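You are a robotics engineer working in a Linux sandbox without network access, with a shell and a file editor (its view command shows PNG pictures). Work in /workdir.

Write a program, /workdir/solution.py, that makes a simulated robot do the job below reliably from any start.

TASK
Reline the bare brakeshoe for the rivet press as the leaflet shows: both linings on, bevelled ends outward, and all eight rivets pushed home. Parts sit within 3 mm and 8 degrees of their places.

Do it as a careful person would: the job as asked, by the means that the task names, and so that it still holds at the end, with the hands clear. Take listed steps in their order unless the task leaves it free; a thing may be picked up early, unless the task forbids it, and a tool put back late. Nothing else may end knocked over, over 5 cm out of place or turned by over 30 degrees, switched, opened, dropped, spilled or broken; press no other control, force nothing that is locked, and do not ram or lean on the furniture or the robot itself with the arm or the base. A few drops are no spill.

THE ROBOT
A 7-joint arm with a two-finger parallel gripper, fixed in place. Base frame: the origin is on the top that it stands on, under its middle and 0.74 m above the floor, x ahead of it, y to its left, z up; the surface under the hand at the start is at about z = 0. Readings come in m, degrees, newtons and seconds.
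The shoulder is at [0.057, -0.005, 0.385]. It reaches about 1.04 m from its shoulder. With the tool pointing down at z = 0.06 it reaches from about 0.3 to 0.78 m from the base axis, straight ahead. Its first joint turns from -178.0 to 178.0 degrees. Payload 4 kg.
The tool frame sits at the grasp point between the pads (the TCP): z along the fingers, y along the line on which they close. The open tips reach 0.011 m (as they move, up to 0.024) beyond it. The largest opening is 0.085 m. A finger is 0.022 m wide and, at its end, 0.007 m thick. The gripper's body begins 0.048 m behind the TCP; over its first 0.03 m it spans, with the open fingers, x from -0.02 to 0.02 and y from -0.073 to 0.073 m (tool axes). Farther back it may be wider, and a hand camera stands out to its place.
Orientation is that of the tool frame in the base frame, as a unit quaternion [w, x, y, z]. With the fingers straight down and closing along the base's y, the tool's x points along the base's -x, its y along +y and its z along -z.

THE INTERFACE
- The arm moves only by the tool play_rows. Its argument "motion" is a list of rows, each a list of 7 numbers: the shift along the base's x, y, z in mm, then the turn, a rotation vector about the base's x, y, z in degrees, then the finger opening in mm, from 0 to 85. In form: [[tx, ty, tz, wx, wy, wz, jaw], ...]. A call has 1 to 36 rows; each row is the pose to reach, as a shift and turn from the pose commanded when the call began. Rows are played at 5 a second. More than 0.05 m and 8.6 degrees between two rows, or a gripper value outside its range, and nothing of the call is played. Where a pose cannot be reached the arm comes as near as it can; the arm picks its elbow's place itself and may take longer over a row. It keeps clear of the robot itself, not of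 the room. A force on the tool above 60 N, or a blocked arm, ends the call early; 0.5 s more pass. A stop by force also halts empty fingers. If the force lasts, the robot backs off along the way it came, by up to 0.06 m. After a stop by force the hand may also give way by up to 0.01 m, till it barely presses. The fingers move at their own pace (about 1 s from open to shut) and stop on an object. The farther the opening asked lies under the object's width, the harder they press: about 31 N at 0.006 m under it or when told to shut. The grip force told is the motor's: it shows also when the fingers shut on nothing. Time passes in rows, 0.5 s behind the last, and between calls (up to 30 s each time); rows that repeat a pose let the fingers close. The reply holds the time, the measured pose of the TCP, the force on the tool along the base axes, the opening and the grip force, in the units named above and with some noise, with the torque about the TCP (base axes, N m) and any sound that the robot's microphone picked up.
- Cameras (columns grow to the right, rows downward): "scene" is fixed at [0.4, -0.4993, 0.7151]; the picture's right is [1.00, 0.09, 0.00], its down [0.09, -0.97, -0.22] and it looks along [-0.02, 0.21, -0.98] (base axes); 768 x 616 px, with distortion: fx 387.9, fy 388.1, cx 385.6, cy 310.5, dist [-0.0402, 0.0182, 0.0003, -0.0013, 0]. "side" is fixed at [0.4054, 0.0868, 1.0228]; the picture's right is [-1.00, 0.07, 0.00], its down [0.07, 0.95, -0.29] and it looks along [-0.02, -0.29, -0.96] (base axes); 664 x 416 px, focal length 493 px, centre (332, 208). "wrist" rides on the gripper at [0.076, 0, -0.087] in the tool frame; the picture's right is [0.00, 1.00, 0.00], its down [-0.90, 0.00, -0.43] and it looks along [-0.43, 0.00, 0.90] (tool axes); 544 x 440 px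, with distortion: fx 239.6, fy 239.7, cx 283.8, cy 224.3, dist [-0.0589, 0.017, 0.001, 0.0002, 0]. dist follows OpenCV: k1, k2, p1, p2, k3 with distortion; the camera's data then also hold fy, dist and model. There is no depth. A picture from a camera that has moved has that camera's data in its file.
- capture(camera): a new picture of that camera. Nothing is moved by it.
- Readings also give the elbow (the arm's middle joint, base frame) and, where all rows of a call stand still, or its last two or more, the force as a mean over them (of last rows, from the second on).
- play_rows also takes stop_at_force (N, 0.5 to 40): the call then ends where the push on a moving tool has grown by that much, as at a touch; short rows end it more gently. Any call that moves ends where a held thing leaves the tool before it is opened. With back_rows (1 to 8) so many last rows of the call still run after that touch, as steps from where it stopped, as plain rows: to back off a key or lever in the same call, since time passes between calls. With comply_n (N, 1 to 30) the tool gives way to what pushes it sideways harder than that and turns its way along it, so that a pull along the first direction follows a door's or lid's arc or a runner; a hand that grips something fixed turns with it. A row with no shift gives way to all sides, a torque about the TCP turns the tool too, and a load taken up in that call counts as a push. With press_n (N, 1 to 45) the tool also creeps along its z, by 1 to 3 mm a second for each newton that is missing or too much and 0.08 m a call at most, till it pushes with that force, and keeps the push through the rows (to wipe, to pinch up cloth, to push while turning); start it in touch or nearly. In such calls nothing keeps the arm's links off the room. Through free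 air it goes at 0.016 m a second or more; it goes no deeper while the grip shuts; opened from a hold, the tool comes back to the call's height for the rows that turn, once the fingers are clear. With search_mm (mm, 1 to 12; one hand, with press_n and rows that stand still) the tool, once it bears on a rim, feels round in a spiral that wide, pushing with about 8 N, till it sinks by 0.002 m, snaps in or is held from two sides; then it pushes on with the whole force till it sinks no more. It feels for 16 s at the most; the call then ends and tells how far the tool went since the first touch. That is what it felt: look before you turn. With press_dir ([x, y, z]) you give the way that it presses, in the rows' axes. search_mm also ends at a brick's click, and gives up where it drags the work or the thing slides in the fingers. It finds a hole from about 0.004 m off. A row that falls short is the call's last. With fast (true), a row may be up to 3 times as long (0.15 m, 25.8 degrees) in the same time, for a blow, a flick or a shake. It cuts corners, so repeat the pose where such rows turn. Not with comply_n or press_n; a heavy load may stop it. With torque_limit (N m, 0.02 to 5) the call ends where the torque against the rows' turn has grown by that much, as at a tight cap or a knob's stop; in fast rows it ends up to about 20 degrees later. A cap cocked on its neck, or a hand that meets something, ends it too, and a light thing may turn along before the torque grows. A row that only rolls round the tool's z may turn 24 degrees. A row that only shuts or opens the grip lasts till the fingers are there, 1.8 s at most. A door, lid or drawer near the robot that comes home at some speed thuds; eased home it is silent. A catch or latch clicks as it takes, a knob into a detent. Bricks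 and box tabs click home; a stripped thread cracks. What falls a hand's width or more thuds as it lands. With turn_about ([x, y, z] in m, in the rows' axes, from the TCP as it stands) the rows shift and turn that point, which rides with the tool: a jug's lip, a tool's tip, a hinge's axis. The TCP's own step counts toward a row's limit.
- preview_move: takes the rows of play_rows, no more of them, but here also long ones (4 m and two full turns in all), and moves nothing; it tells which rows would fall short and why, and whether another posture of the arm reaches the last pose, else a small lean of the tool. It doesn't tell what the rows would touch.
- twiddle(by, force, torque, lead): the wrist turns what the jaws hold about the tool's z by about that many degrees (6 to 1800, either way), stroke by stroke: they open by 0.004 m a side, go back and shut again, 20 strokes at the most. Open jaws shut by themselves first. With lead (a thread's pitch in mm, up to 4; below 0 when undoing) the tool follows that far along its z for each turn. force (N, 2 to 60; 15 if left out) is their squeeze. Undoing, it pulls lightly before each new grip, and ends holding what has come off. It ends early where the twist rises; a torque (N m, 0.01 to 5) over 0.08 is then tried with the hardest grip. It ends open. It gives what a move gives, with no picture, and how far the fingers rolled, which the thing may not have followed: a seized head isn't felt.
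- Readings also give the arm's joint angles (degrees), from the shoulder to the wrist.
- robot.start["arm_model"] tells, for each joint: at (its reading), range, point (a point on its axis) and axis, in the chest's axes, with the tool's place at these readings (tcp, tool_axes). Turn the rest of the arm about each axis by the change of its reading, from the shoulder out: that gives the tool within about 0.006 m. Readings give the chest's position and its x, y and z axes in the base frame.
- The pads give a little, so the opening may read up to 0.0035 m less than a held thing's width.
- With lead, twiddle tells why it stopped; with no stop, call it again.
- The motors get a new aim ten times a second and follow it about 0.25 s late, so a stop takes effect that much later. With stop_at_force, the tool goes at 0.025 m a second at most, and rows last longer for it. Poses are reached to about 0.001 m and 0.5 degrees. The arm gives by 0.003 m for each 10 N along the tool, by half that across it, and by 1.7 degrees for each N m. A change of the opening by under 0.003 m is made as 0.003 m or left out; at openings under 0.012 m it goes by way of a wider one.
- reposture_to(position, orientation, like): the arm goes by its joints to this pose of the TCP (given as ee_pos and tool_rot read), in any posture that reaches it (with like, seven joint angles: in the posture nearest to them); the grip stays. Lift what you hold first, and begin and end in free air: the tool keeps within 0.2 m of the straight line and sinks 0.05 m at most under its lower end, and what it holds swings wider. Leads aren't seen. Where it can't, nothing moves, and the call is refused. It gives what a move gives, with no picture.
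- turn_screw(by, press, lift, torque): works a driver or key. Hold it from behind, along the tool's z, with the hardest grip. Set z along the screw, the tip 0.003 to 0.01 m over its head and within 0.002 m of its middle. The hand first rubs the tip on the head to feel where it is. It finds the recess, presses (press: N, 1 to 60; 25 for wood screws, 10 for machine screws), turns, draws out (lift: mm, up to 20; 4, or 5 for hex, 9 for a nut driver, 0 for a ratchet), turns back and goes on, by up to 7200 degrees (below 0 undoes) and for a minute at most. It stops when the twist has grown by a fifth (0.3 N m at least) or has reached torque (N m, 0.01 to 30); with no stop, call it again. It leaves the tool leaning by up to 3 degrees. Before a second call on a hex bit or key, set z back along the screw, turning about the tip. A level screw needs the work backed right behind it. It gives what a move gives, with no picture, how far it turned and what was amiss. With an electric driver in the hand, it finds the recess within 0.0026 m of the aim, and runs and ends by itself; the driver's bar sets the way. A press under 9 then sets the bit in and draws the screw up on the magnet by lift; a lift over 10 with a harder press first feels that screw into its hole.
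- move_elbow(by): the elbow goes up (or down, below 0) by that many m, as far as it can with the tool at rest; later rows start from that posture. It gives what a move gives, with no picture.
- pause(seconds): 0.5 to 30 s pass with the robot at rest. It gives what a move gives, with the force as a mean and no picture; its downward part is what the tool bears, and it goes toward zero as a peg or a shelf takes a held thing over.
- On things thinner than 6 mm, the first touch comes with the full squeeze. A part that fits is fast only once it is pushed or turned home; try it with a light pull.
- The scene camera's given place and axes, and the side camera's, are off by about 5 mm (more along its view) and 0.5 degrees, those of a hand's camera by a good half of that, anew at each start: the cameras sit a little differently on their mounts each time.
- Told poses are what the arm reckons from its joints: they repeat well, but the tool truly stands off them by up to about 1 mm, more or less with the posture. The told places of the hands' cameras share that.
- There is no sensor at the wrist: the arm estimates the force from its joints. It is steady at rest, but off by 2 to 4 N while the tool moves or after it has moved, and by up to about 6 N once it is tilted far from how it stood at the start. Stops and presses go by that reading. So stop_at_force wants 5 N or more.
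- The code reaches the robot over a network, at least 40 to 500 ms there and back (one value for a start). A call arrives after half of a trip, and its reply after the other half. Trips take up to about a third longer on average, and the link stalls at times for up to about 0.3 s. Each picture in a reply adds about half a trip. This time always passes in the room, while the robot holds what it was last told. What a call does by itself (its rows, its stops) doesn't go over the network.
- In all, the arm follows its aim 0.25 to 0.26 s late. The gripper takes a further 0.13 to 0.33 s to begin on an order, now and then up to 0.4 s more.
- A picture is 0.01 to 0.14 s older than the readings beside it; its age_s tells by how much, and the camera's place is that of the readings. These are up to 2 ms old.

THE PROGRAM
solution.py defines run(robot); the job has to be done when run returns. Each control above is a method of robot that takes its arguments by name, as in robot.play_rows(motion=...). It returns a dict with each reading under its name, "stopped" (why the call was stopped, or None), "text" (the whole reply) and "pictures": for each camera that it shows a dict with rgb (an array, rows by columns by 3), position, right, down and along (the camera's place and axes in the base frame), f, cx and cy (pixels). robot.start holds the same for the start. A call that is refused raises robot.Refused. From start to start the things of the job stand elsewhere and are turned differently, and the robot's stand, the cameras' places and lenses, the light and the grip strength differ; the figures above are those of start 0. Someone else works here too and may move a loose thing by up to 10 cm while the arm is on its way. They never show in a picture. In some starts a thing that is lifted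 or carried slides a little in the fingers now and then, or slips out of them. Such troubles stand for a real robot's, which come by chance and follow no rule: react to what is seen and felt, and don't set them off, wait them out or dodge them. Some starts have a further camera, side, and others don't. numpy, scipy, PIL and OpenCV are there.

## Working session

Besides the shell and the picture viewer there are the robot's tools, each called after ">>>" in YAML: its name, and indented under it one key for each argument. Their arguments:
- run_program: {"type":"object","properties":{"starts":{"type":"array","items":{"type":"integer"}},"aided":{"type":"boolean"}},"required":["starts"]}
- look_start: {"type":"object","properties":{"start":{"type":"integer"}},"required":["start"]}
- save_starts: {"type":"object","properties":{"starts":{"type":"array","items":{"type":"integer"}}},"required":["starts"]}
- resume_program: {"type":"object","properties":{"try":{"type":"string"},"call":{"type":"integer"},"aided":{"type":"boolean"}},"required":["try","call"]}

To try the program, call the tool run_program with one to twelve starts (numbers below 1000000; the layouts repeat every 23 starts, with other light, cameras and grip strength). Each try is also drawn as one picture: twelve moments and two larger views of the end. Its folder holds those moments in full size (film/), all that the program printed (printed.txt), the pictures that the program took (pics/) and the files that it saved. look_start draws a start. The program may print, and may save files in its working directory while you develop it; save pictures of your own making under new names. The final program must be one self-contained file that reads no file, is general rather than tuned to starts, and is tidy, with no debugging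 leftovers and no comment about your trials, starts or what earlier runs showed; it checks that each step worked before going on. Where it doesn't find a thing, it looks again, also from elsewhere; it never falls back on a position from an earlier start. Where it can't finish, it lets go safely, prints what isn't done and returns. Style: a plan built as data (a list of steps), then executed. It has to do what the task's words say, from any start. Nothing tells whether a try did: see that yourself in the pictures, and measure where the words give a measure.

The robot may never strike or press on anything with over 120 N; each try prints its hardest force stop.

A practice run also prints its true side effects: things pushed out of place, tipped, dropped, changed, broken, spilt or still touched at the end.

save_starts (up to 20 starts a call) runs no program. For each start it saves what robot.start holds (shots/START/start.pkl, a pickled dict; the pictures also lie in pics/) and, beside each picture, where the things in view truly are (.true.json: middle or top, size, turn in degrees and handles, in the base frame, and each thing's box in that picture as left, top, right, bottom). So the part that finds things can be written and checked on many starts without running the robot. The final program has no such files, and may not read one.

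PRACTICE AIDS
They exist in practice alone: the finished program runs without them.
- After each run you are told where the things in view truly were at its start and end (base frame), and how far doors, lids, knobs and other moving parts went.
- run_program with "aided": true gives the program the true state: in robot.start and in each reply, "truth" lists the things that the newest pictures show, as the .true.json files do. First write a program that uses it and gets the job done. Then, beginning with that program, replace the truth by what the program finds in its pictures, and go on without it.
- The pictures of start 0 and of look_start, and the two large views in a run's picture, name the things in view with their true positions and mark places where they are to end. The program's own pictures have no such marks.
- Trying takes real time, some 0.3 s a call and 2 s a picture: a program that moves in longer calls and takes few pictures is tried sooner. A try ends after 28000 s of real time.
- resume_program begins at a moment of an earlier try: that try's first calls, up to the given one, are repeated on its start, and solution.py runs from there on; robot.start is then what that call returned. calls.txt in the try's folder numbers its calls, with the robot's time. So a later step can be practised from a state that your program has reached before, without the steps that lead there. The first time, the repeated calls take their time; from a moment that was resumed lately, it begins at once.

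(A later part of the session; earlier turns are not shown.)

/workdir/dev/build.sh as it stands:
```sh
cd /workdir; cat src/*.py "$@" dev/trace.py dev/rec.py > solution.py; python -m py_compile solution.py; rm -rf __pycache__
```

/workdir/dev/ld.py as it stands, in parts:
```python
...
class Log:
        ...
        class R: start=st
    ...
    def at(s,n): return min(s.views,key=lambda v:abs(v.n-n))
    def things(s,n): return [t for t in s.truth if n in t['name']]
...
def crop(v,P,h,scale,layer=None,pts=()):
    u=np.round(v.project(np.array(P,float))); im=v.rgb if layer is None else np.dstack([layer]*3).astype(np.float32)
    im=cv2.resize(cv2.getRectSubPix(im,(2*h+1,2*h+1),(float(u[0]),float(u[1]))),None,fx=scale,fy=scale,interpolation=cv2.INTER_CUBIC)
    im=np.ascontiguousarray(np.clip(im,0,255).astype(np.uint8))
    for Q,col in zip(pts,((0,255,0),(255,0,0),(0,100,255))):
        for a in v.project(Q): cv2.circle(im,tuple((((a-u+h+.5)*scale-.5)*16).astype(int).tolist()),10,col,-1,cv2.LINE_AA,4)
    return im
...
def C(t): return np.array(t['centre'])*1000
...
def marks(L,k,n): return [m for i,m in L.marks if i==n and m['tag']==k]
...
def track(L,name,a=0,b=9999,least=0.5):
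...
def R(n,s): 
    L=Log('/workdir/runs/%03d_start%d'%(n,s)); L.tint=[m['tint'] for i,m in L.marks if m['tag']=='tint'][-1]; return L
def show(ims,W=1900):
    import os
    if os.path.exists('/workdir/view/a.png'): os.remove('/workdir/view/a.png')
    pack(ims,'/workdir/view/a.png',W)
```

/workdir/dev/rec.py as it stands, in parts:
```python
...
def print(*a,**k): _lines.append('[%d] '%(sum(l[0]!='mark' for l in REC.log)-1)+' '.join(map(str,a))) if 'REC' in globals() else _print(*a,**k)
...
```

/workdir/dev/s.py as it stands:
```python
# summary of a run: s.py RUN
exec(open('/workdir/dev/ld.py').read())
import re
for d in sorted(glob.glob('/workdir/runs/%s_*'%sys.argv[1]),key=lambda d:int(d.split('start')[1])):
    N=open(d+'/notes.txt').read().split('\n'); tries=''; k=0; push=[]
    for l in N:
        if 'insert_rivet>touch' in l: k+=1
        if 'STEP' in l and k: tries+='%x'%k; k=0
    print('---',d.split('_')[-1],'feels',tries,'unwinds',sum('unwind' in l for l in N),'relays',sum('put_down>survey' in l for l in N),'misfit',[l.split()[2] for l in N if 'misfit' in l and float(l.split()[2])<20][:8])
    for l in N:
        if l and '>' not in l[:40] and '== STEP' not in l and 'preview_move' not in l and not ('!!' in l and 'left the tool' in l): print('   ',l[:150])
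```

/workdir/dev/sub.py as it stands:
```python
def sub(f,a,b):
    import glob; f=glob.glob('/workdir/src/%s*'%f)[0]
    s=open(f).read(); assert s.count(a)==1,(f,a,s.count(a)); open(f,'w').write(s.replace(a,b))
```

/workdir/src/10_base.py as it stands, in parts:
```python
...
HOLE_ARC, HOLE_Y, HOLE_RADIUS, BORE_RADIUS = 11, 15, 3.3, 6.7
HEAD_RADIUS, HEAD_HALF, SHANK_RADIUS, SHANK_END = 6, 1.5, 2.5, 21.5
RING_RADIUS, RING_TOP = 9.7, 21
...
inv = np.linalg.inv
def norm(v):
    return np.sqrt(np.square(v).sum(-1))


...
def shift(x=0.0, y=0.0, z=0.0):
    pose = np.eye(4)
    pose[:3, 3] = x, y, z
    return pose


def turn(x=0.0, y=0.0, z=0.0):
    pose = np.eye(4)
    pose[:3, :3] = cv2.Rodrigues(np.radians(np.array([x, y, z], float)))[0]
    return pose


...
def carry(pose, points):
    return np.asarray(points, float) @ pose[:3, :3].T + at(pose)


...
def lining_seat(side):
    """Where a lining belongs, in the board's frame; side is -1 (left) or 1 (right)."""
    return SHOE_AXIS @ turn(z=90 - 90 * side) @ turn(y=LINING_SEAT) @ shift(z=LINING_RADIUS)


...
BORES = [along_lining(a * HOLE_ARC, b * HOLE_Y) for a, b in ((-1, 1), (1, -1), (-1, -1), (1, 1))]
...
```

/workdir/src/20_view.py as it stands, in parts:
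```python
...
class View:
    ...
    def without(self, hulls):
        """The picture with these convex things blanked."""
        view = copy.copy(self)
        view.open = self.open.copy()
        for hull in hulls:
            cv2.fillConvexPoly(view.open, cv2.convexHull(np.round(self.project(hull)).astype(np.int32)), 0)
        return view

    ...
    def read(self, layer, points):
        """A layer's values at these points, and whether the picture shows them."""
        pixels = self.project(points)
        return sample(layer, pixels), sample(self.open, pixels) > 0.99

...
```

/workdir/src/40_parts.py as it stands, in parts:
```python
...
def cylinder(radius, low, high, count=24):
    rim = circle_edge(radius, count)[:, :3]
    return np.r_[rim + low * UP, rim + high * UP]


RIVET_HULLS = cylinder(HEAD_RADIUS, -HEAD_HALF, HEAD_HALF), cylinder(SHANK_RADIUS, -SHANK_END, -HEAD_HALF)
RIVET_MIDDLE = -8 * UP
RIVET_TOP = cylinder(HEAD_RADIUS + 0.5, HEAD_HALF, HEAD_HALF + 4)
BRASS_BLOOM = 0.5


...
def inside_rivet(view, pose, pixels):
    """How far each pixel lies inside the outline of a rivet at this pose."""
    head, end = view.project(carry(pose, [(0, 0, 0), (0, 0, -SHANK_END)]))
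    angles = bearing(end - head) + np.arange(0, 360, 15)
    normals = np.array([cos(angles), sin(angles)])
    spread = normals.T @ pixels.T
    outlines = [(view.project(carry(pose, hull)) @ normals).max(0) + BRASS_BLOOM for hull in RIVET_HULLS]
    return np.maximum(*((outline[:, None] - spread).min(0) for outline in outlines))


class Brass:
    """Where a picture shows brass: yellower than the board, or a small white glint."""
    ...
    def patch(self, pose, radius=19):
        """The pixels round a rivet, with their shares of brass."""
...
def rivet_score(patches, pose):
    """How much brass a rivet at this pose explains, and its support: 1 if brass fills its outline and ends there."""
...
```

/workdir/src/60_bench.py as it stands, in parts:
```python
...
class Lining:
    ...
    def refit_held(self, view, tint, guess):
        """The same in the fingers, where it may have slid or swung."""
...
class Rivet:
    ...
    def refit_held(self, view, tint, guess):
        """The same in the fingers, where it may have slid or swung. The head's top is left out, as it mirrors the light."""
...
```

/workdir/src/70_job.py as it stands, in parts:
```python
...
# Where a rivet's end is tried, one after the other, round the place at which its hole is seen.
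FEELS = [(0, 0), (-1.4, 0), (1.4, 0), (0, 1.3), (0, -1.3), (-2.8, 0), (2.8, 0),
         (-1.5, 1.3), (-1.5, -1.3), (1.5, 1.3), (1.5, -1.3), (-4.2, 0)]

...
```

>>> run_program:
  starts: [26,25,39,43]
  aided: true

```text
start 26: the program ran to its end; ended at 668 s after 361 calls; force stops 0; side effects: none; picture: runs/013_start26/film.png
truly, at the start (base frame, m): brake lining middle [0.241, 0.513, 0.023], turned -104.0 degrees; lining rivet middle [0.416, 0.54, 0.024], turned -63.0 degrees; lining rivet middle [0.442, 0.502, 0.024], turned -139.0 degrees; lining rivet middle [0.378, 0.613, 0.024], turned 180.0 degrees; lining rivet middle [0.343, 0.649, 0.012], turned 94.0 degrees; brake lining middle [0.23, 0.016, 0.023], turned -90.0 degrees; lining rivet middle [0.458, -0.02, 0.005], turned 53.0 degrees; lining rivet middle [0.45, 0.015, 0.012], turned 4.0 degrees; lining rivet middle [0.334, 0.007, 0.024], turned -137.0 degrees; lining rivet middle [0.324, -0.053, 0.024], turned 19.0 degrees; lining leaflet middle [0.582, 0.293, 0.133], turned -90.0 degrees; bare brakeshoe middle [0.265, 0.28, 0.054], turned -90.0 degrees; lining board middle [0.305, 0.28, 0.011], turned -90.0 degrees
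truly, at the end (base frame, m): brake lining middle [0.264, 0.343, 0.081], turned 90.0 degrees; lining rivet middle [0.25, 0.313, 0.088], turned -56.0 degrees; lining rivet middle [0.28, 0.313, 0.088], turned -147.0 degrees; lining rivet middle [0.28, 0.37, 0.064], turned -171.0 degrees; lining rivet middle [0.25, 0.37, 0.064], turned 77.0 degrees; brake lining middle [0.266, 0.217, 0.081], turned -90.0 degrees; lining rivet middle [0.28, 0.191, 0.065], turned -129.0 degrees; lining rivet middle [0.25, 0.248, 0.088], turned 12.0 degrees; lining rivet middle [0.25, 0.191, 0.065], turned -151.0 degrees; lining rivet middle [0.28, 0.248, 0.088], turned 147.0 degrees; lining leaflet middle [0.582, 0.293, 0.133], turned -90.0 degrees; bare brakeshoe middle [0.265, 0.28, 0.054], turned -90.0 degrees; lining board middle [0.305, 0.28, 0.011], turned -90.0 degrees

start 25: the program ran to its end; ended at 546 s after 341 calls; force stops 0; side effects: none; picture: runs/013_start25/film.png
truly, at the start (base frame, m): brake lining middle [0.185, 0.515, 0.017], turned 14.0 degrees; lining rivet middle [0.402, 0.624, 0.024], turned -171.0 degrees; lining rivet middle [0.295, 0.539, 0.024], turned 27.0 degrees; lining rivet middle [0.313, 0.592, 0.024], turned -179.0 degrees; lining rivet middle [0.395, 0.53, 0.024], turned -176.0 degrees; brake lining middle [0.23, 0.016, 0.023], turned -90.0 degrees; lining rivet middle [0.409, 0.025, 0.024], turned 31.0 degrees; lining rivet middle [0.309, -0.041, 0.024], turned -134.0 degrees; lining rivet middle [0.404, -0.067, 0.024], turned -178.0 degrees; lining rivet middle [0.337, 0.055, 0.017], turned -81.0 degrees; lining leaflet middle [0.559, 0.271, 0.133], turned -90.0 degrees; lining board middle [0.305, 0.28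, 0.011], turned -90.0 degrees; bare brakeshoe middle [0.265, 0.28, 0.054], turned -90.0 degrees
truly, at the end (base frame, m): brake lining middle [0.264, 0.343, 0.081], turned 90.0 degrees; lining rivet middle [0.28, 0.313, 0.088], turned -169.0 degrees; lining rivet middle [0.28, 0.37, 0.064], turned 9.0 degrees; lining rivet middle [0.25, 0.37, 0.064], turned -151.0 degrees; lining rivet middle [0.25, 0.313, 0.088], turned -147.0 degrees; brake lining middle [0.266, 0.217, 0.081], turned -90.0 degrees; lining rivet middle [0.25, 0.248, 0.088], turned 12.0 degrees; lining rivet middle [0.28, 0.248, 0.088], turned -124.0 degrees; lining rivet middle [0.25, 0.191, 0.064], turned -76.0 degrees; lining rivet middle [0.28, 0.191, 0.064], turned 104.0 degrees; lining leaflet middle [0.559, 0.271, 0.133], turned -90.0 degrees; lining board middle [0.305, 0.28, 0.011], turned -90.0 degrees; bare brakeshoe middle [0.265, 0.28, 0.054], turned -90.0 degrees

start 39: the program ran to its end; ended at 469 s after 332 calls; force stops 0; side effects: none; picture: runs/013_start39/film.png
truly, at the start (base frame, m): brake lining middle [0.133, 0.713, 0.017], turned 162.0 degrees; lining rivet middle [0.307, 0.693, 0.024], turned 127.0 degrees; lining rivet middle [0.4, 0.746, 0.012], turned 139.0 degrees; lining rivet middle [0.231, 0.711, 0.024], turned -113.0 degrees; lining rivet middle [0.233, 0.68, 0.024], turned -155.0 degrees; brake lining middle [0.18, 0.166, 0.023], turned -90.0 degrees; lining rivet middle [0.377, 0.104, 0.024], turned -155.0 degrees; lining rivet middle [0.306, 0.065, 0.012], turned -130.0 degrees; lining rivet middle [0.33, 0.168, 0.024], turned -103.0 degrees; lining rivet middle [0.269, 0.12, 0.024], turned 143.0 degrees; bare brakeshoe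 middle [0.215, 0.43, 0.054], turned -90.0 degrees; lining board middle [0.255, 0.43, 0.011], turned -90.0 degrees; lining leaflet middle [0.53, 0.569, 0.133], turned -90.0 degrees
truly, at the end (base frame, m): brake lining middle [0.214, 0.493, 0.081], turned 90.0 degrees; lining rivet middle [0.2, 0.463, 0.088], turned 124.0 degrees; lining rivet middle [0.2, 0.52, 0.064], turned 129.0 degrees; lining rivet middle [0.23, 0.463, 0.088], turned -107.0 degrees; lining rivet middle [0.23, 0.52, 0.064], turned -151.0 degrees; brake lining middle [0.215, 0.367, 0.081], turned -90.0 degrees; lining rivet middle [0.2, 0.341, 0.064], turned 171.0 degrees; lining rivet middle [0.23, 0.341, 0.064], turned -85.0 degrees; lining rivet middle [0.23, 0.398, 0.088], turned -101.0 degrees; lining rivet middle [0.199, 0.398, 0.088], turned 146.0 degrees; bare brakeshoe middle [0.215, 0.43, 0.054], turned -90.0 degrees; lining board middle [0.255, 0.43, 0.011], turned -90.0 degrees; lining leaflet middle [0.53, 0.569, 0.133], turned -90.0 degrees

start 43: the program ran to its end; ended at 579 s after 363 calls; force stops 0; side effects: none; picture: runs/013_start43/film.png
truly, at the start (base frame, m): brake lining middle [0.165, 0.612, 0.017], turned -35.0 degrees; lining rivet middle [0.389, 0.676, 0.024], turned -128.0 degrees; lining rivet middle [0.28, 0.557, 0.024], turned -63.0 degrees; lining rivet middle [0.356, 0.654, 0.024], turned -147.0 degrees; lining rivet middle [0.322, 0.635, 0.024], turned 38.0 degrees; brake lining middle [0.23, 0.066, 0.023], turned -90.0 degrees; lining rivet middle [0.42, 0.084, 0.024], turned 4.0 degrees; lining rivet middle [0.278, 0.035, 0.024], turned -164.0 degrees; lining rivet middle [0.355, -0.042, 0.005], turned -7.0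 degrees; lining rivet middle [0.444, 0.009, 0.024], turned 19.0 degrees; bare brakeshoe middle [0.265, 0.33, 0.054], turned -90.0 degrees; lining board middle [0.305, 0.33, 0.011], turned -90.0 degrees
truly, at the end (base frame, m): brake lining middle [0.264, 0.393, 0.081], turned 90.0 degrees; lining rivet middle [0.28, 0.363, 0.088], turned -169.0 degrees; lining rivet middle [0.25, 0.363, 0.088], turned -33.0 degrees; lining rivet middle [0.28, 0.42, 0.064], turned -171.0 degrees; lining rivet middle [0.25, 0.42, 0.064], turned 29.0 degrees; brake lining middle [0.265, 0.267, 0.081], turned -90.0 degrees; lining rivet middle [0.28, 0.297, 0.088], turned -12.0 degrees; lining rivet middle [0.25, 0.297, 0.088], turned -113.0 degrees; lining rivet middle [0.25, 0.24, 0.064], turned -9.0 degrees; bare brakeshoe middle [0.265, 0.33, 0.054], turned -90.0 degrees; lining board middle [0.305, 0.33, 0.011], turned -90.0 degrees
```

```bash
cd /workdir; export OMP_NUM_THREADS=1; python dev/s.py 013; grep -h raise_elbow runs/013_start26/notes.txt | head -8; grep -c raise_elbow runs/013_*/notes.txt; grep -E 'choose' runs/013_start43/notes.txt | tail -12 | cut -c1-170
```

```text
--- start25 feels 11131111 unwinds 2 relays 2 misfit ['0.43', '0.13', '0.83', '1.09']
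    [341] The shoe is relined.
--- start26 feels 11113111 unwinds 0 relays 2 misfit ['0.87', '0.43', '1.06', '1.02']
    [50] lay lining left: the lining is not where it was
    [361] The shoe is relined.
--- start39 feels 11111333 unwinds 0 relays 1 misfit ['0.28', '0.88', '0.65', '1.22']
    [332] The shoe is relined.
--- start43 feels 11111131 unwinds 0 relays 2 misfit ['0.69', '0.35', '0.52', '1.27']
    [363] The shoe is relined.
[5] travel>raise_elbow [-23.  21. -53. 106.  19.  62. 143.] [ 11.  14.  -6. 107.   2.  59. 161.]
[18] travel>raise_elbow [ 91.  35.  52. 121. -38.  47. -73.] [ 75.  28.  28. 121. -21.  39. -91.]
[25] travel>raise_elbow [-49.  38. -47. 135.  33.  39.  72.] [-21.  28.  -8. 136.  -0.  32. 110.]
[184] travel>raise_elbow [  73.   40.   41.  113.  -21.   45. -110.] [  63.   36.   26.  113.   -8.   43. -124.]
[198] travel>raise_elbow [136.  53.  75. 137. -49.  30. -93.] [ 129.   42.   60.  137.  -23.   20. -121.]
[284] travel>raise_elbow [ 71.  56.  46. 114. -64.  40. -73.] [ 55.  49.  20. 113. -37.  25. -96.]
[324] travel>raise_elbow [ 19.  41. -46. 125.  73.  40.   4.] [ 40.  32. -15. 126.  54.  23.  20.]
runs/013_start25/notes.txt:6
runs/013_start26/notes.txt:7
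runs/013_start39/notes.txt:4
runs/013_start43/notes.txt:6
[90] fetch>choose rivet at [-324.1   90.9   33.6] tilt 2 cost 2.5 lam 22 w12 stop None j [75. 73.  0. 50. 26. 53. 90.]
[112] fetch>choose rivet at [-346.   124.    33.5] tilt 1 cost 2.1 lam 22 w12 stop None j [ 72.  75.   0.  45.  25.  50. 106.]
[133] fetch>choose rivet at [-304.7   56.7   33.6] tilt 2 cost 2.7 lam 16 w12 stop None j [74. 74.  0. 43. 17. 64. 74.]
[153] fetch>choose lining at [264.  -35.3  34.9] tilt 1 cost 4.6 lam 23 w56 stop None j [ 50.  53.   0. 140.  66.  16. -28.]
[177] fetch>choose rivet at [245.7 154.8  33.6] tilt 2 cost 2.1 lam 22 w12 stop None j [ 33.  51.   0. 126.  83.  24.   4.]
[198] fetch>choose rivet at [320.7 178.5  33.5] tilt 1 cost 2.1 lam 22 w12 stop None j [ 19.  51.   0. 117.  55.  27.  24.]
[218] fetch>choose rivet at [294.7  12.5  33.5] tilt 1 cost 1.8 lam 16 w12 stop None j [ 20.  48.   0. 135.  34.  14.  -6.]
[260] choose>survey [290. 110.]: 
[272] choose>survey [470. 110.]: r[381  89   6]81
[272] fetch>choose rivet at [380.5  89.4   6.2] tilt 81 cost 23.9 lam 81 w12 stop (array([  8. , 112. ,  18.2]), np.float64(81.0)) j [-10.  51.   0. 134.   0.  -5.  99.]
[298] fetch>choose rivet at [  7.1 112.5  18.1] tilt 83 cost 13.4 lam 38 w12 stop (array([  0. , 112. ,  33.5]), np.float64(0.0)) j [ 17.  65.   0. 126.  61. -49.  13.]
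[326] fetch>choose rivet at [ -2.8 112.2  33.6] tilt 1 cost 2.2 lam 22 w12 stop None j [57. 60.  0. 85. 18. 55. 26.]
```

```bash
cd /workdir && export OMP_NUM_THREADS=1; cat > dev/t13.py <<'E'
# aiming error at the first hover of each insertion, in the rivet's frame
exec(open('/workdir/dev/ld.py').read())
np.set_printoptions(precision=1)
rows=[]
for d in sorted(sum((glob.glob('/workdir/runs/%s_*'%r) for r in sys.argv[1:]),[])):
    L=Log(d); sh=L.things('brakeshoe')[0]; TB=shift(*C(sh)[:2])@turn(z=sh['yaw']); last=0
    for n,m in L.marks:
        if m['tag']=='step': step=m['text'].split()
        if m['tag']=='riv' and m['who']=='refit_held' and marks(L,'lin',n):
            if n-last<7: last=n; rows[-1][3]+=1; continue
            v=L.at(n); last=n; side=1 if step[-1]=='right' else -1; bore=BORES[int(step[2])-1]; p=m['pose']; lin=marks(L,'lin',n)[-1]['pose']; Rg=p[:3,:3]
            t=min((t for t in v.truth if 'rivet' in t['name']),key=lambda t:norm(C(t)-at(p))); true=at(TB@lining_seat(side)@bore)
            eb=(at(lin@bore)-true)@Rg; es=(at(L.board@lining_seat(side)@bore)-true)@Rg; e=(carry(p,(0,0,-10))-C(t))@Rg
            rows.append([int(d.split('start')[1]),n,side*int(step[2]),1,*eb,*es[:2],*e,*((eb+es)/2-e)[:2]])
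rows=np.array(rows); print('start call bore feels | lining err | shoe err | rivet err | aim err'); print(rows[rows[:,3]>1]); np.set_printoptions(precision=2)
print(rows[:,4:].mean(0)); print(rows[:,4:].std(0)); print(np.sort(rows[rows[:,3]==1,-2]).round(1))
E
python dev/t13.py 013; python - <<'E'
exec(open('/workdir/dev/ld.py').read())
L=R(13,43); track(L,'rivet',335,400)
L=R(13,26); track(L,'brake lin',0,70)
E
```

```text
start call bore feels | lining err | shoe err | rivet err | aim err
[[ 25.  140.   -4.    3.   -2.5   1.4   1.5  -0.1   0.3   1.3  -0.7  -0.1  -2.6   1.5]
 [ 26.  208.    1.    3.   -0.1   0.9   0.2  -0.5   0.4   1.7   0.4  -0.6  -2.    0.3]
 [ 39.  235.    2.    3.    0.5   1.    0.5   0.1   0.2   3.    0.3  -0.   -2.7   0.3]
 [ 39.  265.    3.    3.   -0.2  -0.4   0.1   0.1  -0.    2.8  -0.4  -1.2  -2.9   0.1]
 [ 39.  295.    4.    3.    0.1  -0.    0.3   0.1   0.2   2.2   0.1  -0.2  -2.1  -0.1]
 [ 43.  228.    3.    3.   -0.3   0.4   1.4   0.8  -0.    2.6   0.3   0.1  -2.3  -0.1]]
[-0.64  0.34  0.33  0.1   0.02  1.91 -0.03 -0.23 -2.18  0.21]
[0.82 0.59 0.51 0.35 0.46 0.83 0.37 0.46 0.73 0.48]
[-3.4 -3.4 -3.3 -3.1 -3.1 -2.8 -2.7 -2.6 -2.4 -2.4 -2.4 -2.3 -2.3 -2.2 -2.  -1.8 -1.7 -1.7 -1.6 -1.6 -1.5 -1.4 -1.3 -1.3 -0.7 -0.3]
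335 play_rows lining rivet [110.  14.  99.] 36 -92.0
337 play_rows lining rivet [104.  16.  90.] 35 -92.0
338 play_rows lining rivet [94. 15. 74.] 31 -93.0
339 play_rows lining rivet [90. 15. 64.] 34 -77.0
343 play_rows lining rivet [89. 15. 64.] 33 -77.0
343 play_rows lining rivet [ 89. -15.  64.] 33 -9.0
0 start brake lining [-233.  -24.   23.] 0 -104.0
0 start brake lining [264. -35.  23.] 0 -90.0
49 play_rows brake lining [-289.  -15.   23.] 0 -104.0
```

View /workdir/runs/013_start43/film.png

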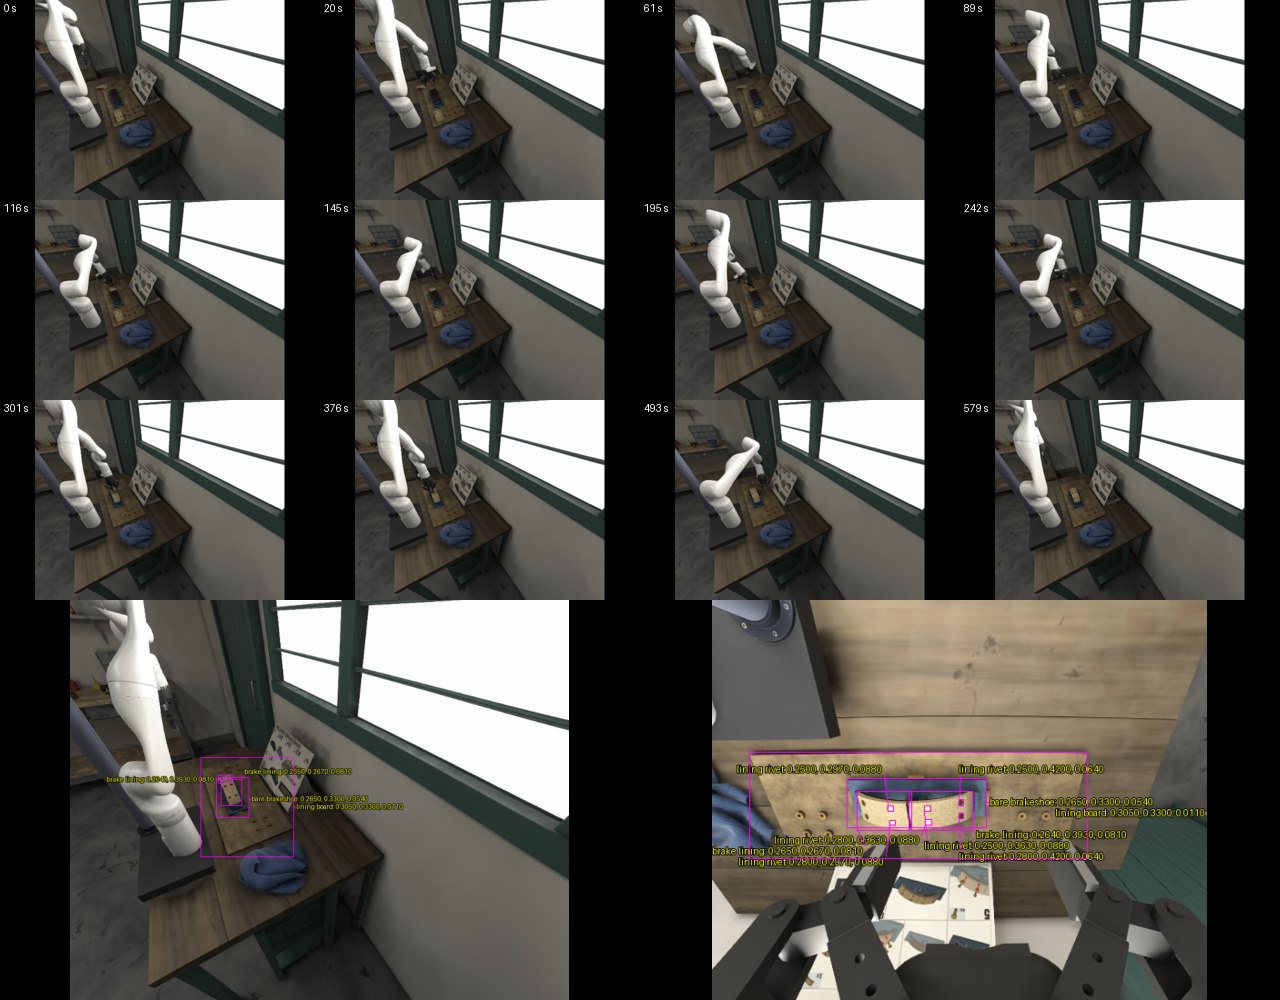

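```bash
cd /workdir && export OMP_NUM_THREADS=1; cat > /tmp/a.py <<'E'
exec(open('/workdir/dev/ld.py').read())
D=[]
for s in (25,26,39,43):
    L=R(13,s); last=0
    for n,m in L.marks:
        if m['tag']=='riv' and m['who']=='refit_held' and marks(L,'lin',n):
            if n-last<7: last=n; continue
            last=n; v=L.at(n); t=min((t for t in v.truth if 'rivet' in t['name']),key=lambda t:norm(C(t)-at(m['pose']))); D.append((v,L.tint,m['guess'],C(t)))
for BRASS_BLOOM,ch in ((.5,0),(0,0),(0,1),(0,1.5),(.3,1.5)):
    RIVET_HULLS=cylinder(6,-1.5,1.5),np.r_[cylinder(2.5,ch-21.5,-1.5),cylinder(2.5-ch,-21.5,-21.5,12)]; E=[]
    for v,tint,g,c in D:
        p,ok=Rivet(g).refit_held(v,tint,g); E.append([*(carry(p,(0,0,-10))-c)@p[:3,:3],at(inv(g)@p)[0],rivet_score([Brass(v.without([carry(p,RIVET_TOP)]),tint,False).patch(p)],p)[0]])
    print(BRASS_BLOOM,ch,np.mean(E,0),np.std(E,0))
show([crop(v,carry(g,(0,0,-15)),22,8) for v,_,g,_ in D[::7]],1900)
E
python /tmp/a.py
```

```text
0.5 0 [  1.86  -0.01  -0.23   1.15 289.82] [ 0.86  0.36  0.46  0.81 37.67]
0 0 [  1.23  -0.01  -0.23   0.47 276.2 ] [ 0.88  0.36  0.46  0.94 36.6 ]
0 1 [  0.79  -0.03  -0.23   0.08 263.22] [ 0.92  0.36  0.46  0.86 31.26]
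0 1.5 [  0.46  -0.04  -0.2   -0.05 262.05] [ 0.87  0.35  0.45  0.88 30.12]
0.3 1.5 [  0.84  -0.03  -0.2    0.33 270.56] [ 0.89  0.36  0.45  0.89 30.86]
```

View /workdir/view/a.png

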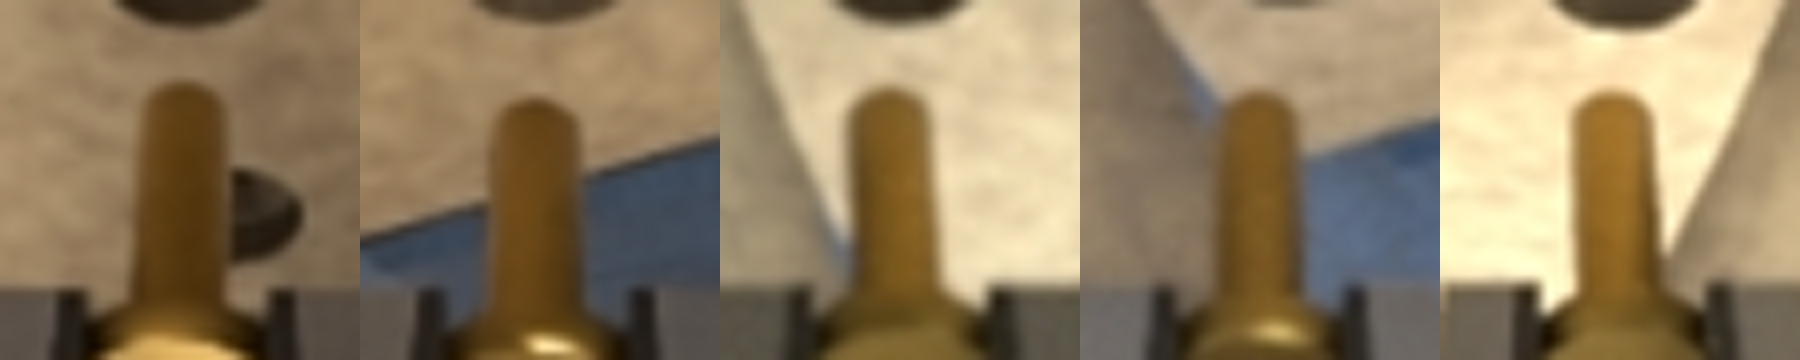

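```bash
cd /workdir && cat > /tmp/e.py <<'E'
exec(open('/workdir/dev/sub.py').read())
sub(40,' + BRASS_BLOOM for',' for'); sub(40,'BRASS_BLOOM = 0.5\n','')
sub(40,'''RIVET_HULLS = cylinder(HEAD_RADIUS, -HEAD_HALF, HEAD_HALF), cylinder(SHANK_RADIUS, -SHANK_END, -HEAD_HALF)
''','''RIVET_HULLS = (cylinder(HEAD_RADIUS, -HEAD_HALF, HEAD_HALF),
               np.r_[cylinder(SHANK_RADIUS, CHAMFER - SHANK_END, -HEAD_HALF), cylinder(SHANK_RADIUS - CHAMFER, -SHANK_END, 0, 12)])
''')
sub(10,'HEAD_RADIUS, HEAD_HALF, SHANK_RADIUS, SHANK_END = 6, 1.5, 2.5, 21.5','HEAD_RADIUS, HEAD_HALF, SHANK_RADIUS, SHANK_END, CHAMFER = 6, 1.5, 2.5, 21.5, 1.5')
sub(70,'''FEELS = [(0, 0), (-1.4, 0), (1.4, 0), (0, 1.3), (0, -1.3), (-2.8, 0), (2.8, 0),
         (-1.5, 1.3), (-1.5, -1.3), (1.5, 1.3), (1.5, -1.3), (-4.2, 0)]''','''FEELS = [(0, 0), (1.6, 0), (-1.6, 0), (0, 1.4), (0, -1.4), (3.2, 0), (-3.2, 0), (1.8, 1.4), (1.8, -1.4), (-1.8, 1.4), (-1.8, -1.4)]''')
E
python /tmp/e.py; sh dev/build.sh
```

```text
(no output)
```

>>> run_program:
  starts: [24,27,28,30,33,34,40,42]
  aided: true

```text
start 24: the program ran to its end; ended at 529 s after 297 calls; force stops 0; side effects: none; picture: runs/014_start24/film.png
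truly, at the start (base frame, m): brake lining middle [0.614, 0.339, 0.02], turned -15.0 degrees; lining rivet middle [0.771, 0.155, 0.024], turned 6.0 degrees; lining rivet middle [0.77, 0.286, 0.012], turned -36.0 degrees; lining rivet middle [0.708, 0.289, 0.024], turned -115.0 degrees; lining rivet middle [0.74, 0.19, 0.024], turned -94.0 degrees; brake lining middle [0.218, -0.088, 0.023], turned -125.0 degrees; lining rivet middle [0.384, -0.244, 0.024], turned -53.0 degrees; lining rivet middle [0.4, -0.197, 0.024], turned -146.0 degrees; lining rivet middle [0.303, -0.118, 0.024], turned 91.0 degrees; lining rivet middle [0.351, -0.225, 0.024], turned 105.0 degrees; bare brakeshoe middle [0.456, 0.081, 0.054], turned -135.0 degrees
truly, at the end (base frame, m): brake lining middle [0.5, 0.127, 0.081], turned 45.0 degrees; lining rivet middle [0.53, 0.134, 0.064], turned -16.0 degrees; lining rivet middle [0.509, 0.155, 0.064], turned -54.0 degrees; lining rivet middle [0.49, 0.094, 0.088], turned -124.0 degrees; lining rivet middle [0.468, 0.115, 0.088], turned -80.0 degrees; brake lining middle [0.411, 0.037, 0.081], turned -135.0 degrees; lining rivet middle [0.422, 0.069, 0.088], turned -34.0 degrees; lining rivet middle [0.444, 0.048, 0.088], turned -132.0 degrees; lining rivet middle [0.403, 0.007, 0.064], turned 117.0 degrees; lining rivet middle [0.382, 0.029, 0.064], turned 58.0 degrees; bare brakeshoe middle [0.456, 0.081, 0.054], turned -135.0 degrees

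start 27: the program ran to its end; ended at 725 s after 369 calls; force stops 0; side effects: none; picture: runs/014_start27/film.png
truly, at the start (base frame, m): brake lining middle [0.14, 0.443, 0.017], turned 51.0 degrees; lining rivet middle [0.295, 0.675, 0.024], turned -86.0 degrees; lining rivet middle [0.46, 0.673, 0.005], turned 98.0 degrees; lining rivet middle [0.355, 0.661, 0.024], turned 10.0 degrees; lining rivet middle [0.283, 0.635, 0.024], turned -118.0 degrees; brake lining middle [0.23, 0.066, 0.023], turned -90.0 degrees; lining rivet middle [0.452, 0.005, 0.012], turned -60.0 degrees; lining rivet middle [0.329, 0.107, 0.024], turned 51.0 degrees; lining rivet middle [0.441, 0.098, 0.024], turned -108.0 degrees; lining rivet middle [0.358, -0.039, 0.012], turned 39.0 degrees; lining leaflet middle [0.576, 0.329, 0.133], turned -89.0 degrees; blue shorts middle [0.295, -0.174, 0.033], its own corners (two of the hem, then the upper outer ends) [[0.287, -0.226, 0.001], [0.404, -0.221, 0.001], [0.418, -0.113, 0.003], [0.269, -0.086, 0.003]], the middle of its top edge [0.374, -0.158, 0.001], 18% lying open
truly, at the end (base frame, m): brake lining middle [0.265, 0.393, 0.081], turned 90.0 degrees; lining rivet middle [0.28, 0.419, 0.064], turned -103.0 degrees; lining rivet middle [0.25, 0.419, 0.064], turned -50.0 degrees; lining rivet middle [0.28, 0.362, 0.088], turned -11.0 degrees; lining rivet middle [0.25, 0.362, 0.088], turned -101.0 degrees; brake lining middle [0.264, 0.267, 0.081], turned -90.0 degrees; lining rivet middle [0.25, 0.24, 0.064], turned 29.0 degrees; lining leaflet middle [0.576, 0.329, 0.133], turned -89.0 degrees; blue shorts middle [0.295, -0.174, 0.033], its own corners (two of the hem, then the upper outer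 ends) [[0.287, -0.226, 0.001], [0.404, -0.221, 0.001], [0.418, -0.113, 0.003], [0.269, -0.086, 0.003]], the middle of its top edge [0.374, -0.158, 0.001], 18% lying open

start 28: the program ran to its end; ended at 725 s after 358 calls; force stops 0; side effects: none; picture: runs/014_start28/film.png
truly, at the start (base frame, m): brake lining middle [0.194, 0.7, 0.019], turned 91.0 degrees; lining rivet middle [0.437, 0.633, 0.024], turned -1.0 degrees; lining rivet middle [0.387, 0.615, 0.024], turned 10.0 degrees; lining rivet middle [0.44, 0.603, 0.024], turned -152.0 degrees; lining rivet middle [0.291, 0.644, 0.024], turned 121.0 degrees; brake lining middle [0.23, 0.116, 0.023], turned -90.0 degrees; lining rivet middle [0.392, 0.036, 0.024], turned -19.0 degrees; lining rivet middle [0.46, 0.058, 0.005], turned -91.0 degrees; lining rivet middle [0.303, 0.1, 0.024], turned 156.0 degrees; lining rivet middle [0.3, 0.069, 0.024], turned -122.0 degrees; bare brakeshoe middle [0.265, 0.38, 0.054], turned -90.0 degrees; lining board middle [0.305, 0.38, 0.011], turned -90.0 degrees
truly, at the end (base frame, m): brake lining middle [0.264, 0.443, 0.081], turned 90.0 degrees; lining rivet middle [0.28, 0.413, 0.088], turned -11.0 degrees; lining rivet middle [0.28, 0.47, 0.064], turned 29.0 degrees; lining rivet middle [0.25, 0.47, 0.064], turned -129.0 degrees; lining rivet middle [0.25, 0.413, 0.088], turned 124.0 degrees; brake lining middle [0.264, 0.317, 0.081], turned -90.0 degrees; lining rivet middle [0.28, 0.347, 0.088], turned -10.0 degrees; lining rivet middle [0.28, 0.291, 0.064], turned 151.0 degrees; lining rivet middle [0.25, 0.347, 0.088], turned 135.0 degrees; lining rivet middle [0.25, 0.291, 0.064], turned -129.0 degrees; bare brakeshoe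 middle [0.265, 0.38, 0.054], turned -90.0 degrees; lining board middle [0.305, 0.38, 0.011], turned -90.0 degrees

start 30: the program ran to its end; ended at 670 s after 393 calls; force stops 0; side effects: none; picture: runs/014_start30/film.png
truly, at the start (base frame, m): brake lining middle [0.219, 0.626, 0.019], turned -134.0 degrees; lining rivet middle [0.331, 0.535, 0.024], turned -52.0 degrees; lining rivet middle [0.346, 0.601, 0.024], turned -128.0 degrees; lining rivet middle [0.414, 0.546, 0.024], turned -112.0 degrees; lining rivet middle [0.384, 0.59, 0.024], turned -81.0 degrees; brake lining middle [0.23, 0.016, 0.023], turned -90.0 degrees; lining rivet middle [0.393, 0.038, 0.024], turned 166.0 degrees; lining rivet middle [0.374, -0.065, 0.024], turned 79.0 degrees; lining rivet middle [0.329, -0.094, 0.005], turned -151.0 degrees; lining rivet middle [0.262, -0.079, 0.024], turned 87.0 degrees; lining leaflet middle [0.565, 0.234, 0.133], turned -88.0 degrees; bare brakeshoe middle [0.265, 0.28, 0.054], turned -90.0 degrees; lining board middle [0.305, 0.28, 0.011], turned -90.0 degrees
truly, at the end (base frame, m): brake lining middle [0.265, 0.343, 0.081], turned 90.0 degrees; lining rivet middle [0.25, 0.313, 0.088], turned -56.0 degrees; lining rivet middle [0.28, 0.313, 0.088], turned -143.0 degrees; lining rivet middle [0.28, 0.37, 0.064], turned -104.0 degrees; lining rivet middle [0.25, 0.37, 0.064], turned -77.0 degrees; brake lining middle [0.265, 0.217, 0.081], turned -90.0 degrees; lining rivet middle [0.25, 0.191, 0.064], turned -103.0 degrees; lining rivet middle [0.28, 0.248, 0.088], turned 81.0 degrees; lining rivet middle [0.28, 0.191, 0.064], turned -129.0 degrees; lining rivet middle [0.25, 0.248, 0.088], turned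 79.0 degrees; lining leaflet middle [0.565, 0.234, 0.133], turned -88.0 degrees; bare brakeshoe middle [0.265, 0.28, 0.054], turned -90.0 degrees; lining board middle [0.305, 0.28, 0.011], turned -90.0 degrees

start 33: the program ran to its end; ended at 527 s after 304 calls; force stops 0; side effects: none; picture: runs/014_start33/film.png
truly, at the start (base frame, m): brake lining middle [0.235, 0.683, 0.022], turned -33.0 degrees; lining rivet middle [0.418, 0.591, 0.024], turned 111.0 degrees; lining rivet middle [0.417, 0.635, 0.024], turned 109.0 degrees; lining rivet middle [0.424, 0.689, 0.024], turned 71.0 degrees; lining rivet middle [0.413, 0.558, 0.024], turned -64.0 degrees; brake lining middle [0.21, 0.06, 0.023], turned 95.0 degrees; lining rivet middle [0.365, -0.04, 0.012], turned -55.0 degrees; lining rivet middle [0.436, 0.094, 0.024], turned 48.0 degrees; lining rivet middle [0.332, -0.036, 0.012], turned -60.0 degrees; lining rivet middle [0.275, 0.072, 0.024], turned 48.0 degrees; bare brakeshoe middle [0.265, 0.33, 0.054], turned -90.0 degrees; lining board middle [0.305, 0.33, 0.011], turned -90.0 degrees
truly, at the end (base frame, m): brake lining middle [0.264, 0.393, 0.081], turned 90.0 degrees; lining rivet middle [0.28, 0.363, 0.088], turned 101.0 degrees; lining rivet middle [0.249, 0.363, 0.088], turned 124.0 degrees; lining rivet middle [0.25, 0.42, 0.064], turned 51.0 degrees; lining rivet middle [0.28, 0.42, 0.064], turned -76.0 degrees; brake lining middle [0.265, 0.267, 0.081], turned -90.0 degrees; lining rivet middle [0.28, 0.241, 0.064], turned -51.0 degrees; lining rivet middle [0.28, 0.297, 0.088], turned 33.0 degrees; lining rivet middle [0.25, 0.297, 0.088], turned -79.0 degrees; bare brakeshoe middle [0.265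, 0.33, 0.054], turned -90.0 degrees; lining board middle [0.305, 0.33, 0.011], turned -90.0 degrees

start 34: the program ran to its end; ended at 646 s after 326 calls; force stops 0; side effects: none; picture: runs/014_start34/film.png
truly, at the start (base frame, m): brake lining middle [0.557, 0.324, 0.017], turned 104.0 degrees; lining rivet middle [0.622, 0.165, 0.024], turned -55.0 degrees; lining rivet middle [0.701, 0.063, 0.012], turned 28.0 degrees; lining rivet middle [0.713, 0.161, 0.024], turned -78.0 degrees; lining rivet middle [0.66, 0.171, 0.024], turned -112.0 degrees; brake lining middle [0.173, -0.131, 0.023], turned -128.0 degrees; lining rivet middle [0.235, -0.28, 0.024], turned 176.0 degrees; lining rivet middle [0.347, -0.271, 0.024], turned -25.0 degrees; lining rivet middle [0.118, -0.244, 0.012], turned -26.0 degrees; lining rivet middle [0.273, -0.339, 0.024], turned -58.0 degrees; lining leaflet middle [0.591, -0.21, 0.133], turned -136.0 degrees; blue shorts middle [0.05, -0.368, 0.033], its own corners (two of the hem, then the upper outer ends) [[0.007, -0.398, 0.001], [0.094, -0.478, 0.001], [0.181, -0.411, 0.003], [0.094, -0.286, 0.003]], the middle of its top edge [0.117, -0.411, 0.001], 18% lying open
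truly, at the end (base frame, m): brake lining middle [0.43, 0.055, 0.081], turned 45.0 degrees; lining rivet middle [0.419, 0.023, 0.088], turned -29.0 degrees; lining rivet middle [0.398, 0.044, 0.088], turned -64.0 degrees; lining rivet middle [0.459, 0.063, 0.064], turned -119.0 degrees; brake lining middle [0.341, -0.034, 0.081], turned -135.0 degrees; lining rivet middle [0.373, -0.023, 0.088], turned -123.0 degrees; lining rivet middle [0.352, -0.002, 0.088], turned 2.0 degrees; lining rivet middle [0.333, -0.063, 0.064], turned 31.0 degrees; lining rivet middle [0.311, -0.042, 0.064], turned 58.0 degrees; lining leaflet middle [0.591, -0.21, 0.133], turned -136.0 degrees; blue shorts middle [0.05, -0.368, 0.033], its own corners (two of the hem, then the upper outer ends) [[0.007, -0.398, 0.001], [0.094, -0.478, 0.001], [0.181, -0.411, 0.003], [0.094, -0.286, 0.003]], the middle of its top edge [0.117, -0.411, 0.001], 18% lying open

start 40: the program ran to its end; ended at 477 s after 274 calls; force stops 0; side effects: none; picture: runs/014_start40/film.png
truly, at the start (base frame, m): brake lining middle [0.192, 0.676, 0.017], turned 176.0 degrees; lining rivet middle [0.393, 0.714, 0.024], turned 23.0 degrees; lining rivet middle [0.416, 0.632, 0.024], turned -2.0 degrees; lining rivet middle [0.353, 0.717, 0.024], turned 42.0 degrees; lining rivet middle [0.315, 0.602, 0.024], turned -29.0 degrees; brake lining middle [0.23, 0.116, 0.023], turned -90.0 degrees; lining rivet middle [0.328, 0.065, 0.024], turned -149.0 degrees; lining rivet middle [0.391, 0.096, 0.024], turned -177.0 degrees; lining rivet middle [0.395, 0.156, 0.024], turned -90.0 degrees; lining rivet middle [0.451, 0.099, 0.012], turned -168.0 degrees; bare brakeshoe middle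 [0.265, 0.38, 0.054], turned -90.0 degrees; lining board middle [0.305, 0.38, 0.011], turned -90.0 degrees; lining leaflet middle [0.561, 0.462, 0.133], turned -91.0 degrees
truly, at the end (base frame, m): brake lining middle [0.264, 0.443, 0.081], turned 90.0 degrees; lining rivet middle [0.25, 0.47, 0.064], turned 9.0 degrees; lining rivet middle [0.25, 0.413, 0.088], turned 16.0 degrees; lining rivet middle [0.28, 0.413, 0.088], turned -11.0 degrees; lining rivet middle [0.28, 0.47, 0.064], turned -9.0 degrees; brake lining middle [0.265, 0.317, 0.081], turned -90.0 degrees; lining rivet middle [0.28, 0.347, 0.088], turned -169.0 degrees; lining rivet middle [0.25, 0.347, 0.088], turned 169.0 degrees; lining rivet middle [0.25, 0.29, 0.064], turned -103.0 degrees; lining rivet middle [0.28, 0.29, 0.064], turned -171.0 degrees; bare brakeshoe middle [0.265, 0.38, 0.054], turned -90.0 degrees; lining board middle [0.305, 0.38, 0.011], turned -90.0 degrees; lining leaflet middle [0.561, 0.462, 0.133], turned -91.0 degrees

start 42: the program ran to its end; ended at 598 s after 326 calls; force stops 0; side effects: none; picture: runs/014_start42/film.png
truly, at the start (base frame, m): brake lining middle [0.255, 0.614, 0.023], turned 37.0 degrees; lining rivet middle [0.296, 0.518, 0.024], turned 67.0 degrees; lining rivet middle [0.328, 0.522, 0.024], turned -5.0 degrees; lining rivet middle [0.458, 0.51, 0.005], turned -101.0 degrees; lining rivet middle [0.407, 0.627, 0.024], turned -179.0 degrees; brake lining middle [0.23, 0.016, 0.023], turned -90.0 degrees; lining rivet middle [0.396, -0.013, 0.024], turned -10.0 degrees; lining rivet middle [0.389, 0.043, 0.024], turned -22.0 degrees; lining rivet middle [0.346, 0.001, 0.024], turned 144.0 degrees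; lining rivet middle [0.433, 0.001, 0.024], turned -158.0 degrees; bare brakeshoe middle [0.265, 0.28, 0.054], turned -90.0 degrees; lining board middle [0.305, 0.28, 0.011], turned -90.0 degrees
truly, at the end (base frame, m): brake lining middle [0.265, 0.343, 0.081], turned 90.0 degrees; lining rivet middle [0.28, 0.37, 0.064], turned 51.0 degrees; lining rivet middle [0.28, 0.313, 0.088], turned -39.0 degrees; lining rivet middle [0.25, 0.37, 0.064], turned 17.0 degrees; lining rivet middle [0.25, 0.313, 0.088], turned -169.0 degrees; brake lining middle [0.265, 0.217, 0.081], turned -90.0 degrees; lining rivet middle [0.28, 0.247, 0.088], turned 12.0 degrees; lining rivet middle [0.25, 0.191, 0.064], turned 77.0 degrees; lining rivet middle [0.28, 0.191, 0.064], turned 129.0 degrees; lining rivet middle [0.25, 0.247, 0.088], turned -147.0 degrees; bare brakeshoe middle [0.265, 0.28, 0.054], turned -90.0 degrees; lining board middle [0.305, 0.28, 0.011], turned -90.0 degrees
```

```bash
cd /workdir; export OMP_NUM_THREADS=1; cat >> dev/s.py <<'E'
    L=Log(d)
    if L.truth:
        sh=L.things('brakeshoe') or [t for v in L.views for t in v.truth if 'brakeshoe' in t['name']]; TB=inv(shift(*C(sh[0])[:2])@turn(z=sh[0]['yaw'])); T=[t for v in L.views[-4:] for t in v.truth]+L.end
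        want=[carry(lining_seat(s)@b,(0,0,-14.4)) for s in (-1,1) for b in BORES]
        print('    truth: rivets',[round(float(min(norm(carry(TB,C(t))-w) for t in T if 'rivet' in t['name'])),1) for w in want],'max force',max(norm(np.array(r['force'])) for _,_,r in L.log if 'force' in r).round())
E
python dev/s.py 014; python dev/t13.py 014
```

```text
--- start24 feels 11111111 unwinds 0 relays 0 misfit ['0.36', '0.81', '0.37', '0.69', '1.18']
    [129] push rivet 3 left: the rivet is not home
    [297] The shoe is relined.
    truth: rivets [1.0, 1.2, 1.4, 1.2, 0.7, 0.7, 1.0, 1.2] max force 4.0
--- start27 feels 11111111 unwinds 1 relays 0 misfit ['0.25', '0.43', '0.24', '0.39', '0.60', '0.65']
    [142] insert rivet 4 left: stopped in row 20: the held thing left the tool; the commanded pose is now the measured one
    [172] insert rivet 4 left: the rivet has shifted in the fingers
    [226] lay lining right: stopped in row 4: the held thing left the tool; the commanded pose is now the measured one
    [369] The shoe is relined.
    truth: rivets [0.6, 0.4, 0.6, 0.4, 1.2, 1.4, 1.5, 1.4] max force 5.0
--- start28 feels 11111121 unwinds 8 relays 1 misfit ['0.42', '0.43', '0.77', '0.87', '1.15']
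    [286]   !! play_rows 564.7 None ['out of reach, approached as far as the arm can: row 14 (row 14: joint 6, 7 at its end (1 is at the shoulder); short 
    [287] insert rivet 4 right: the arm fell short
    [351] The shoe is relined.
    truth: rivets [1.2, 1.4, 1.2, 1.4, 1.2, 0.4, 1.2, 0.4] max force 4.0
--- start30 feels 11111111 unwinds 3 relays 1 misfit ['4.18', '6.22', '0.34', '0.54', '0.29', '0.54', '0.91']
    [71] lay lining left: the lining does not lie on its holes
    [329]   !! play_rows 560.3 None ["out of reach, approached as far as the arm can: row 7 (row 7: the arm would meet the robot's body; short by 0.003 m 
    [330] insert rivet 4 right: the arm fell short
    [331]   !! play_rows 562.3 None ["out of reach, approached as far as the arm can: row 1 (row 1: the arm would meet the robot's body; short by 0.009 m 
    [333]   !! play_rows 564.6 None ["out of reach, approached as far as the arm can: row 2 (row 2: the arm would meet the robot's body; short by 0.029 m 
    [392] The shoe is relined.
    truth: rivets [1.2, 1.4, 1.2, 1.4, 0.6, 0.4, 0.6, 0.4] max force 5.0
--- start33 feels 11111111 unwinds 0 relays 1 misfit ['0.57', '0.49', '0.40', '1.17']
    [304] The shoe is relined.
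    truth: rivets [1.5, 1.4, 1.2, 1.4, 1.2, 0.4, 1.2, 0.4] max force 4.0
--- start34 feels 11111111 unwinds 6 relays 0 misfit ['0.21', '1.17', '0.56', '0.32']
    [157]   !! play_rows 301.2 None ["out of reach, approached as far as the arm can: row 15 (row 15: the arm would meet the robot's body; short by 0.041 
    [158] lay lining right: the arm fell short
    [178]   !! play_rows 351.2 None ["out of reach, approached as far as the arm can: row 15 (row 15: the arm would meet the robot's body; short by 0.042 
    [179] lay lining right: the arm fell short
    [323] The shoe is relined.
    truth: rivets [1.2, 0.7, 1.0, 1.2, 1.0, 1.2, 1.2, 0.7] max force 4.0
--- start40 feels 11111111 unwinds 0 relays 0 misfit ['0.74', '0.69', '0.46', '0.97']
    [274] The shoe is relined.
    truth: rivets [1.2, 1.4, 1.2, 1.4, 1.2, 1.4, 1.2, 1.4] max force 5.0
--- start42 feels 11111111 unwinds 0 relays 2 misfit ['0.64', '0.44', '0.49', '0.25']
    [326] The shoe is relined.
    truth: rivets [1.2, 1.4, 1.2, 1.4, 1.2, 0.4, 1.2, 0.4] max force 5.0Traceback (most recent call last):
  File "/workdir/dev/t13.py", line 6, in <module>
    L=Log(d); sh=L.things('brakeshoe')[0]; TB=shift(*C(sh)[:2])@turn(z=sh['yaw']); last=0
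                 ~~~~~~~~~~~~~~~~~~~~~^^^
IndexError: list index out of range
```

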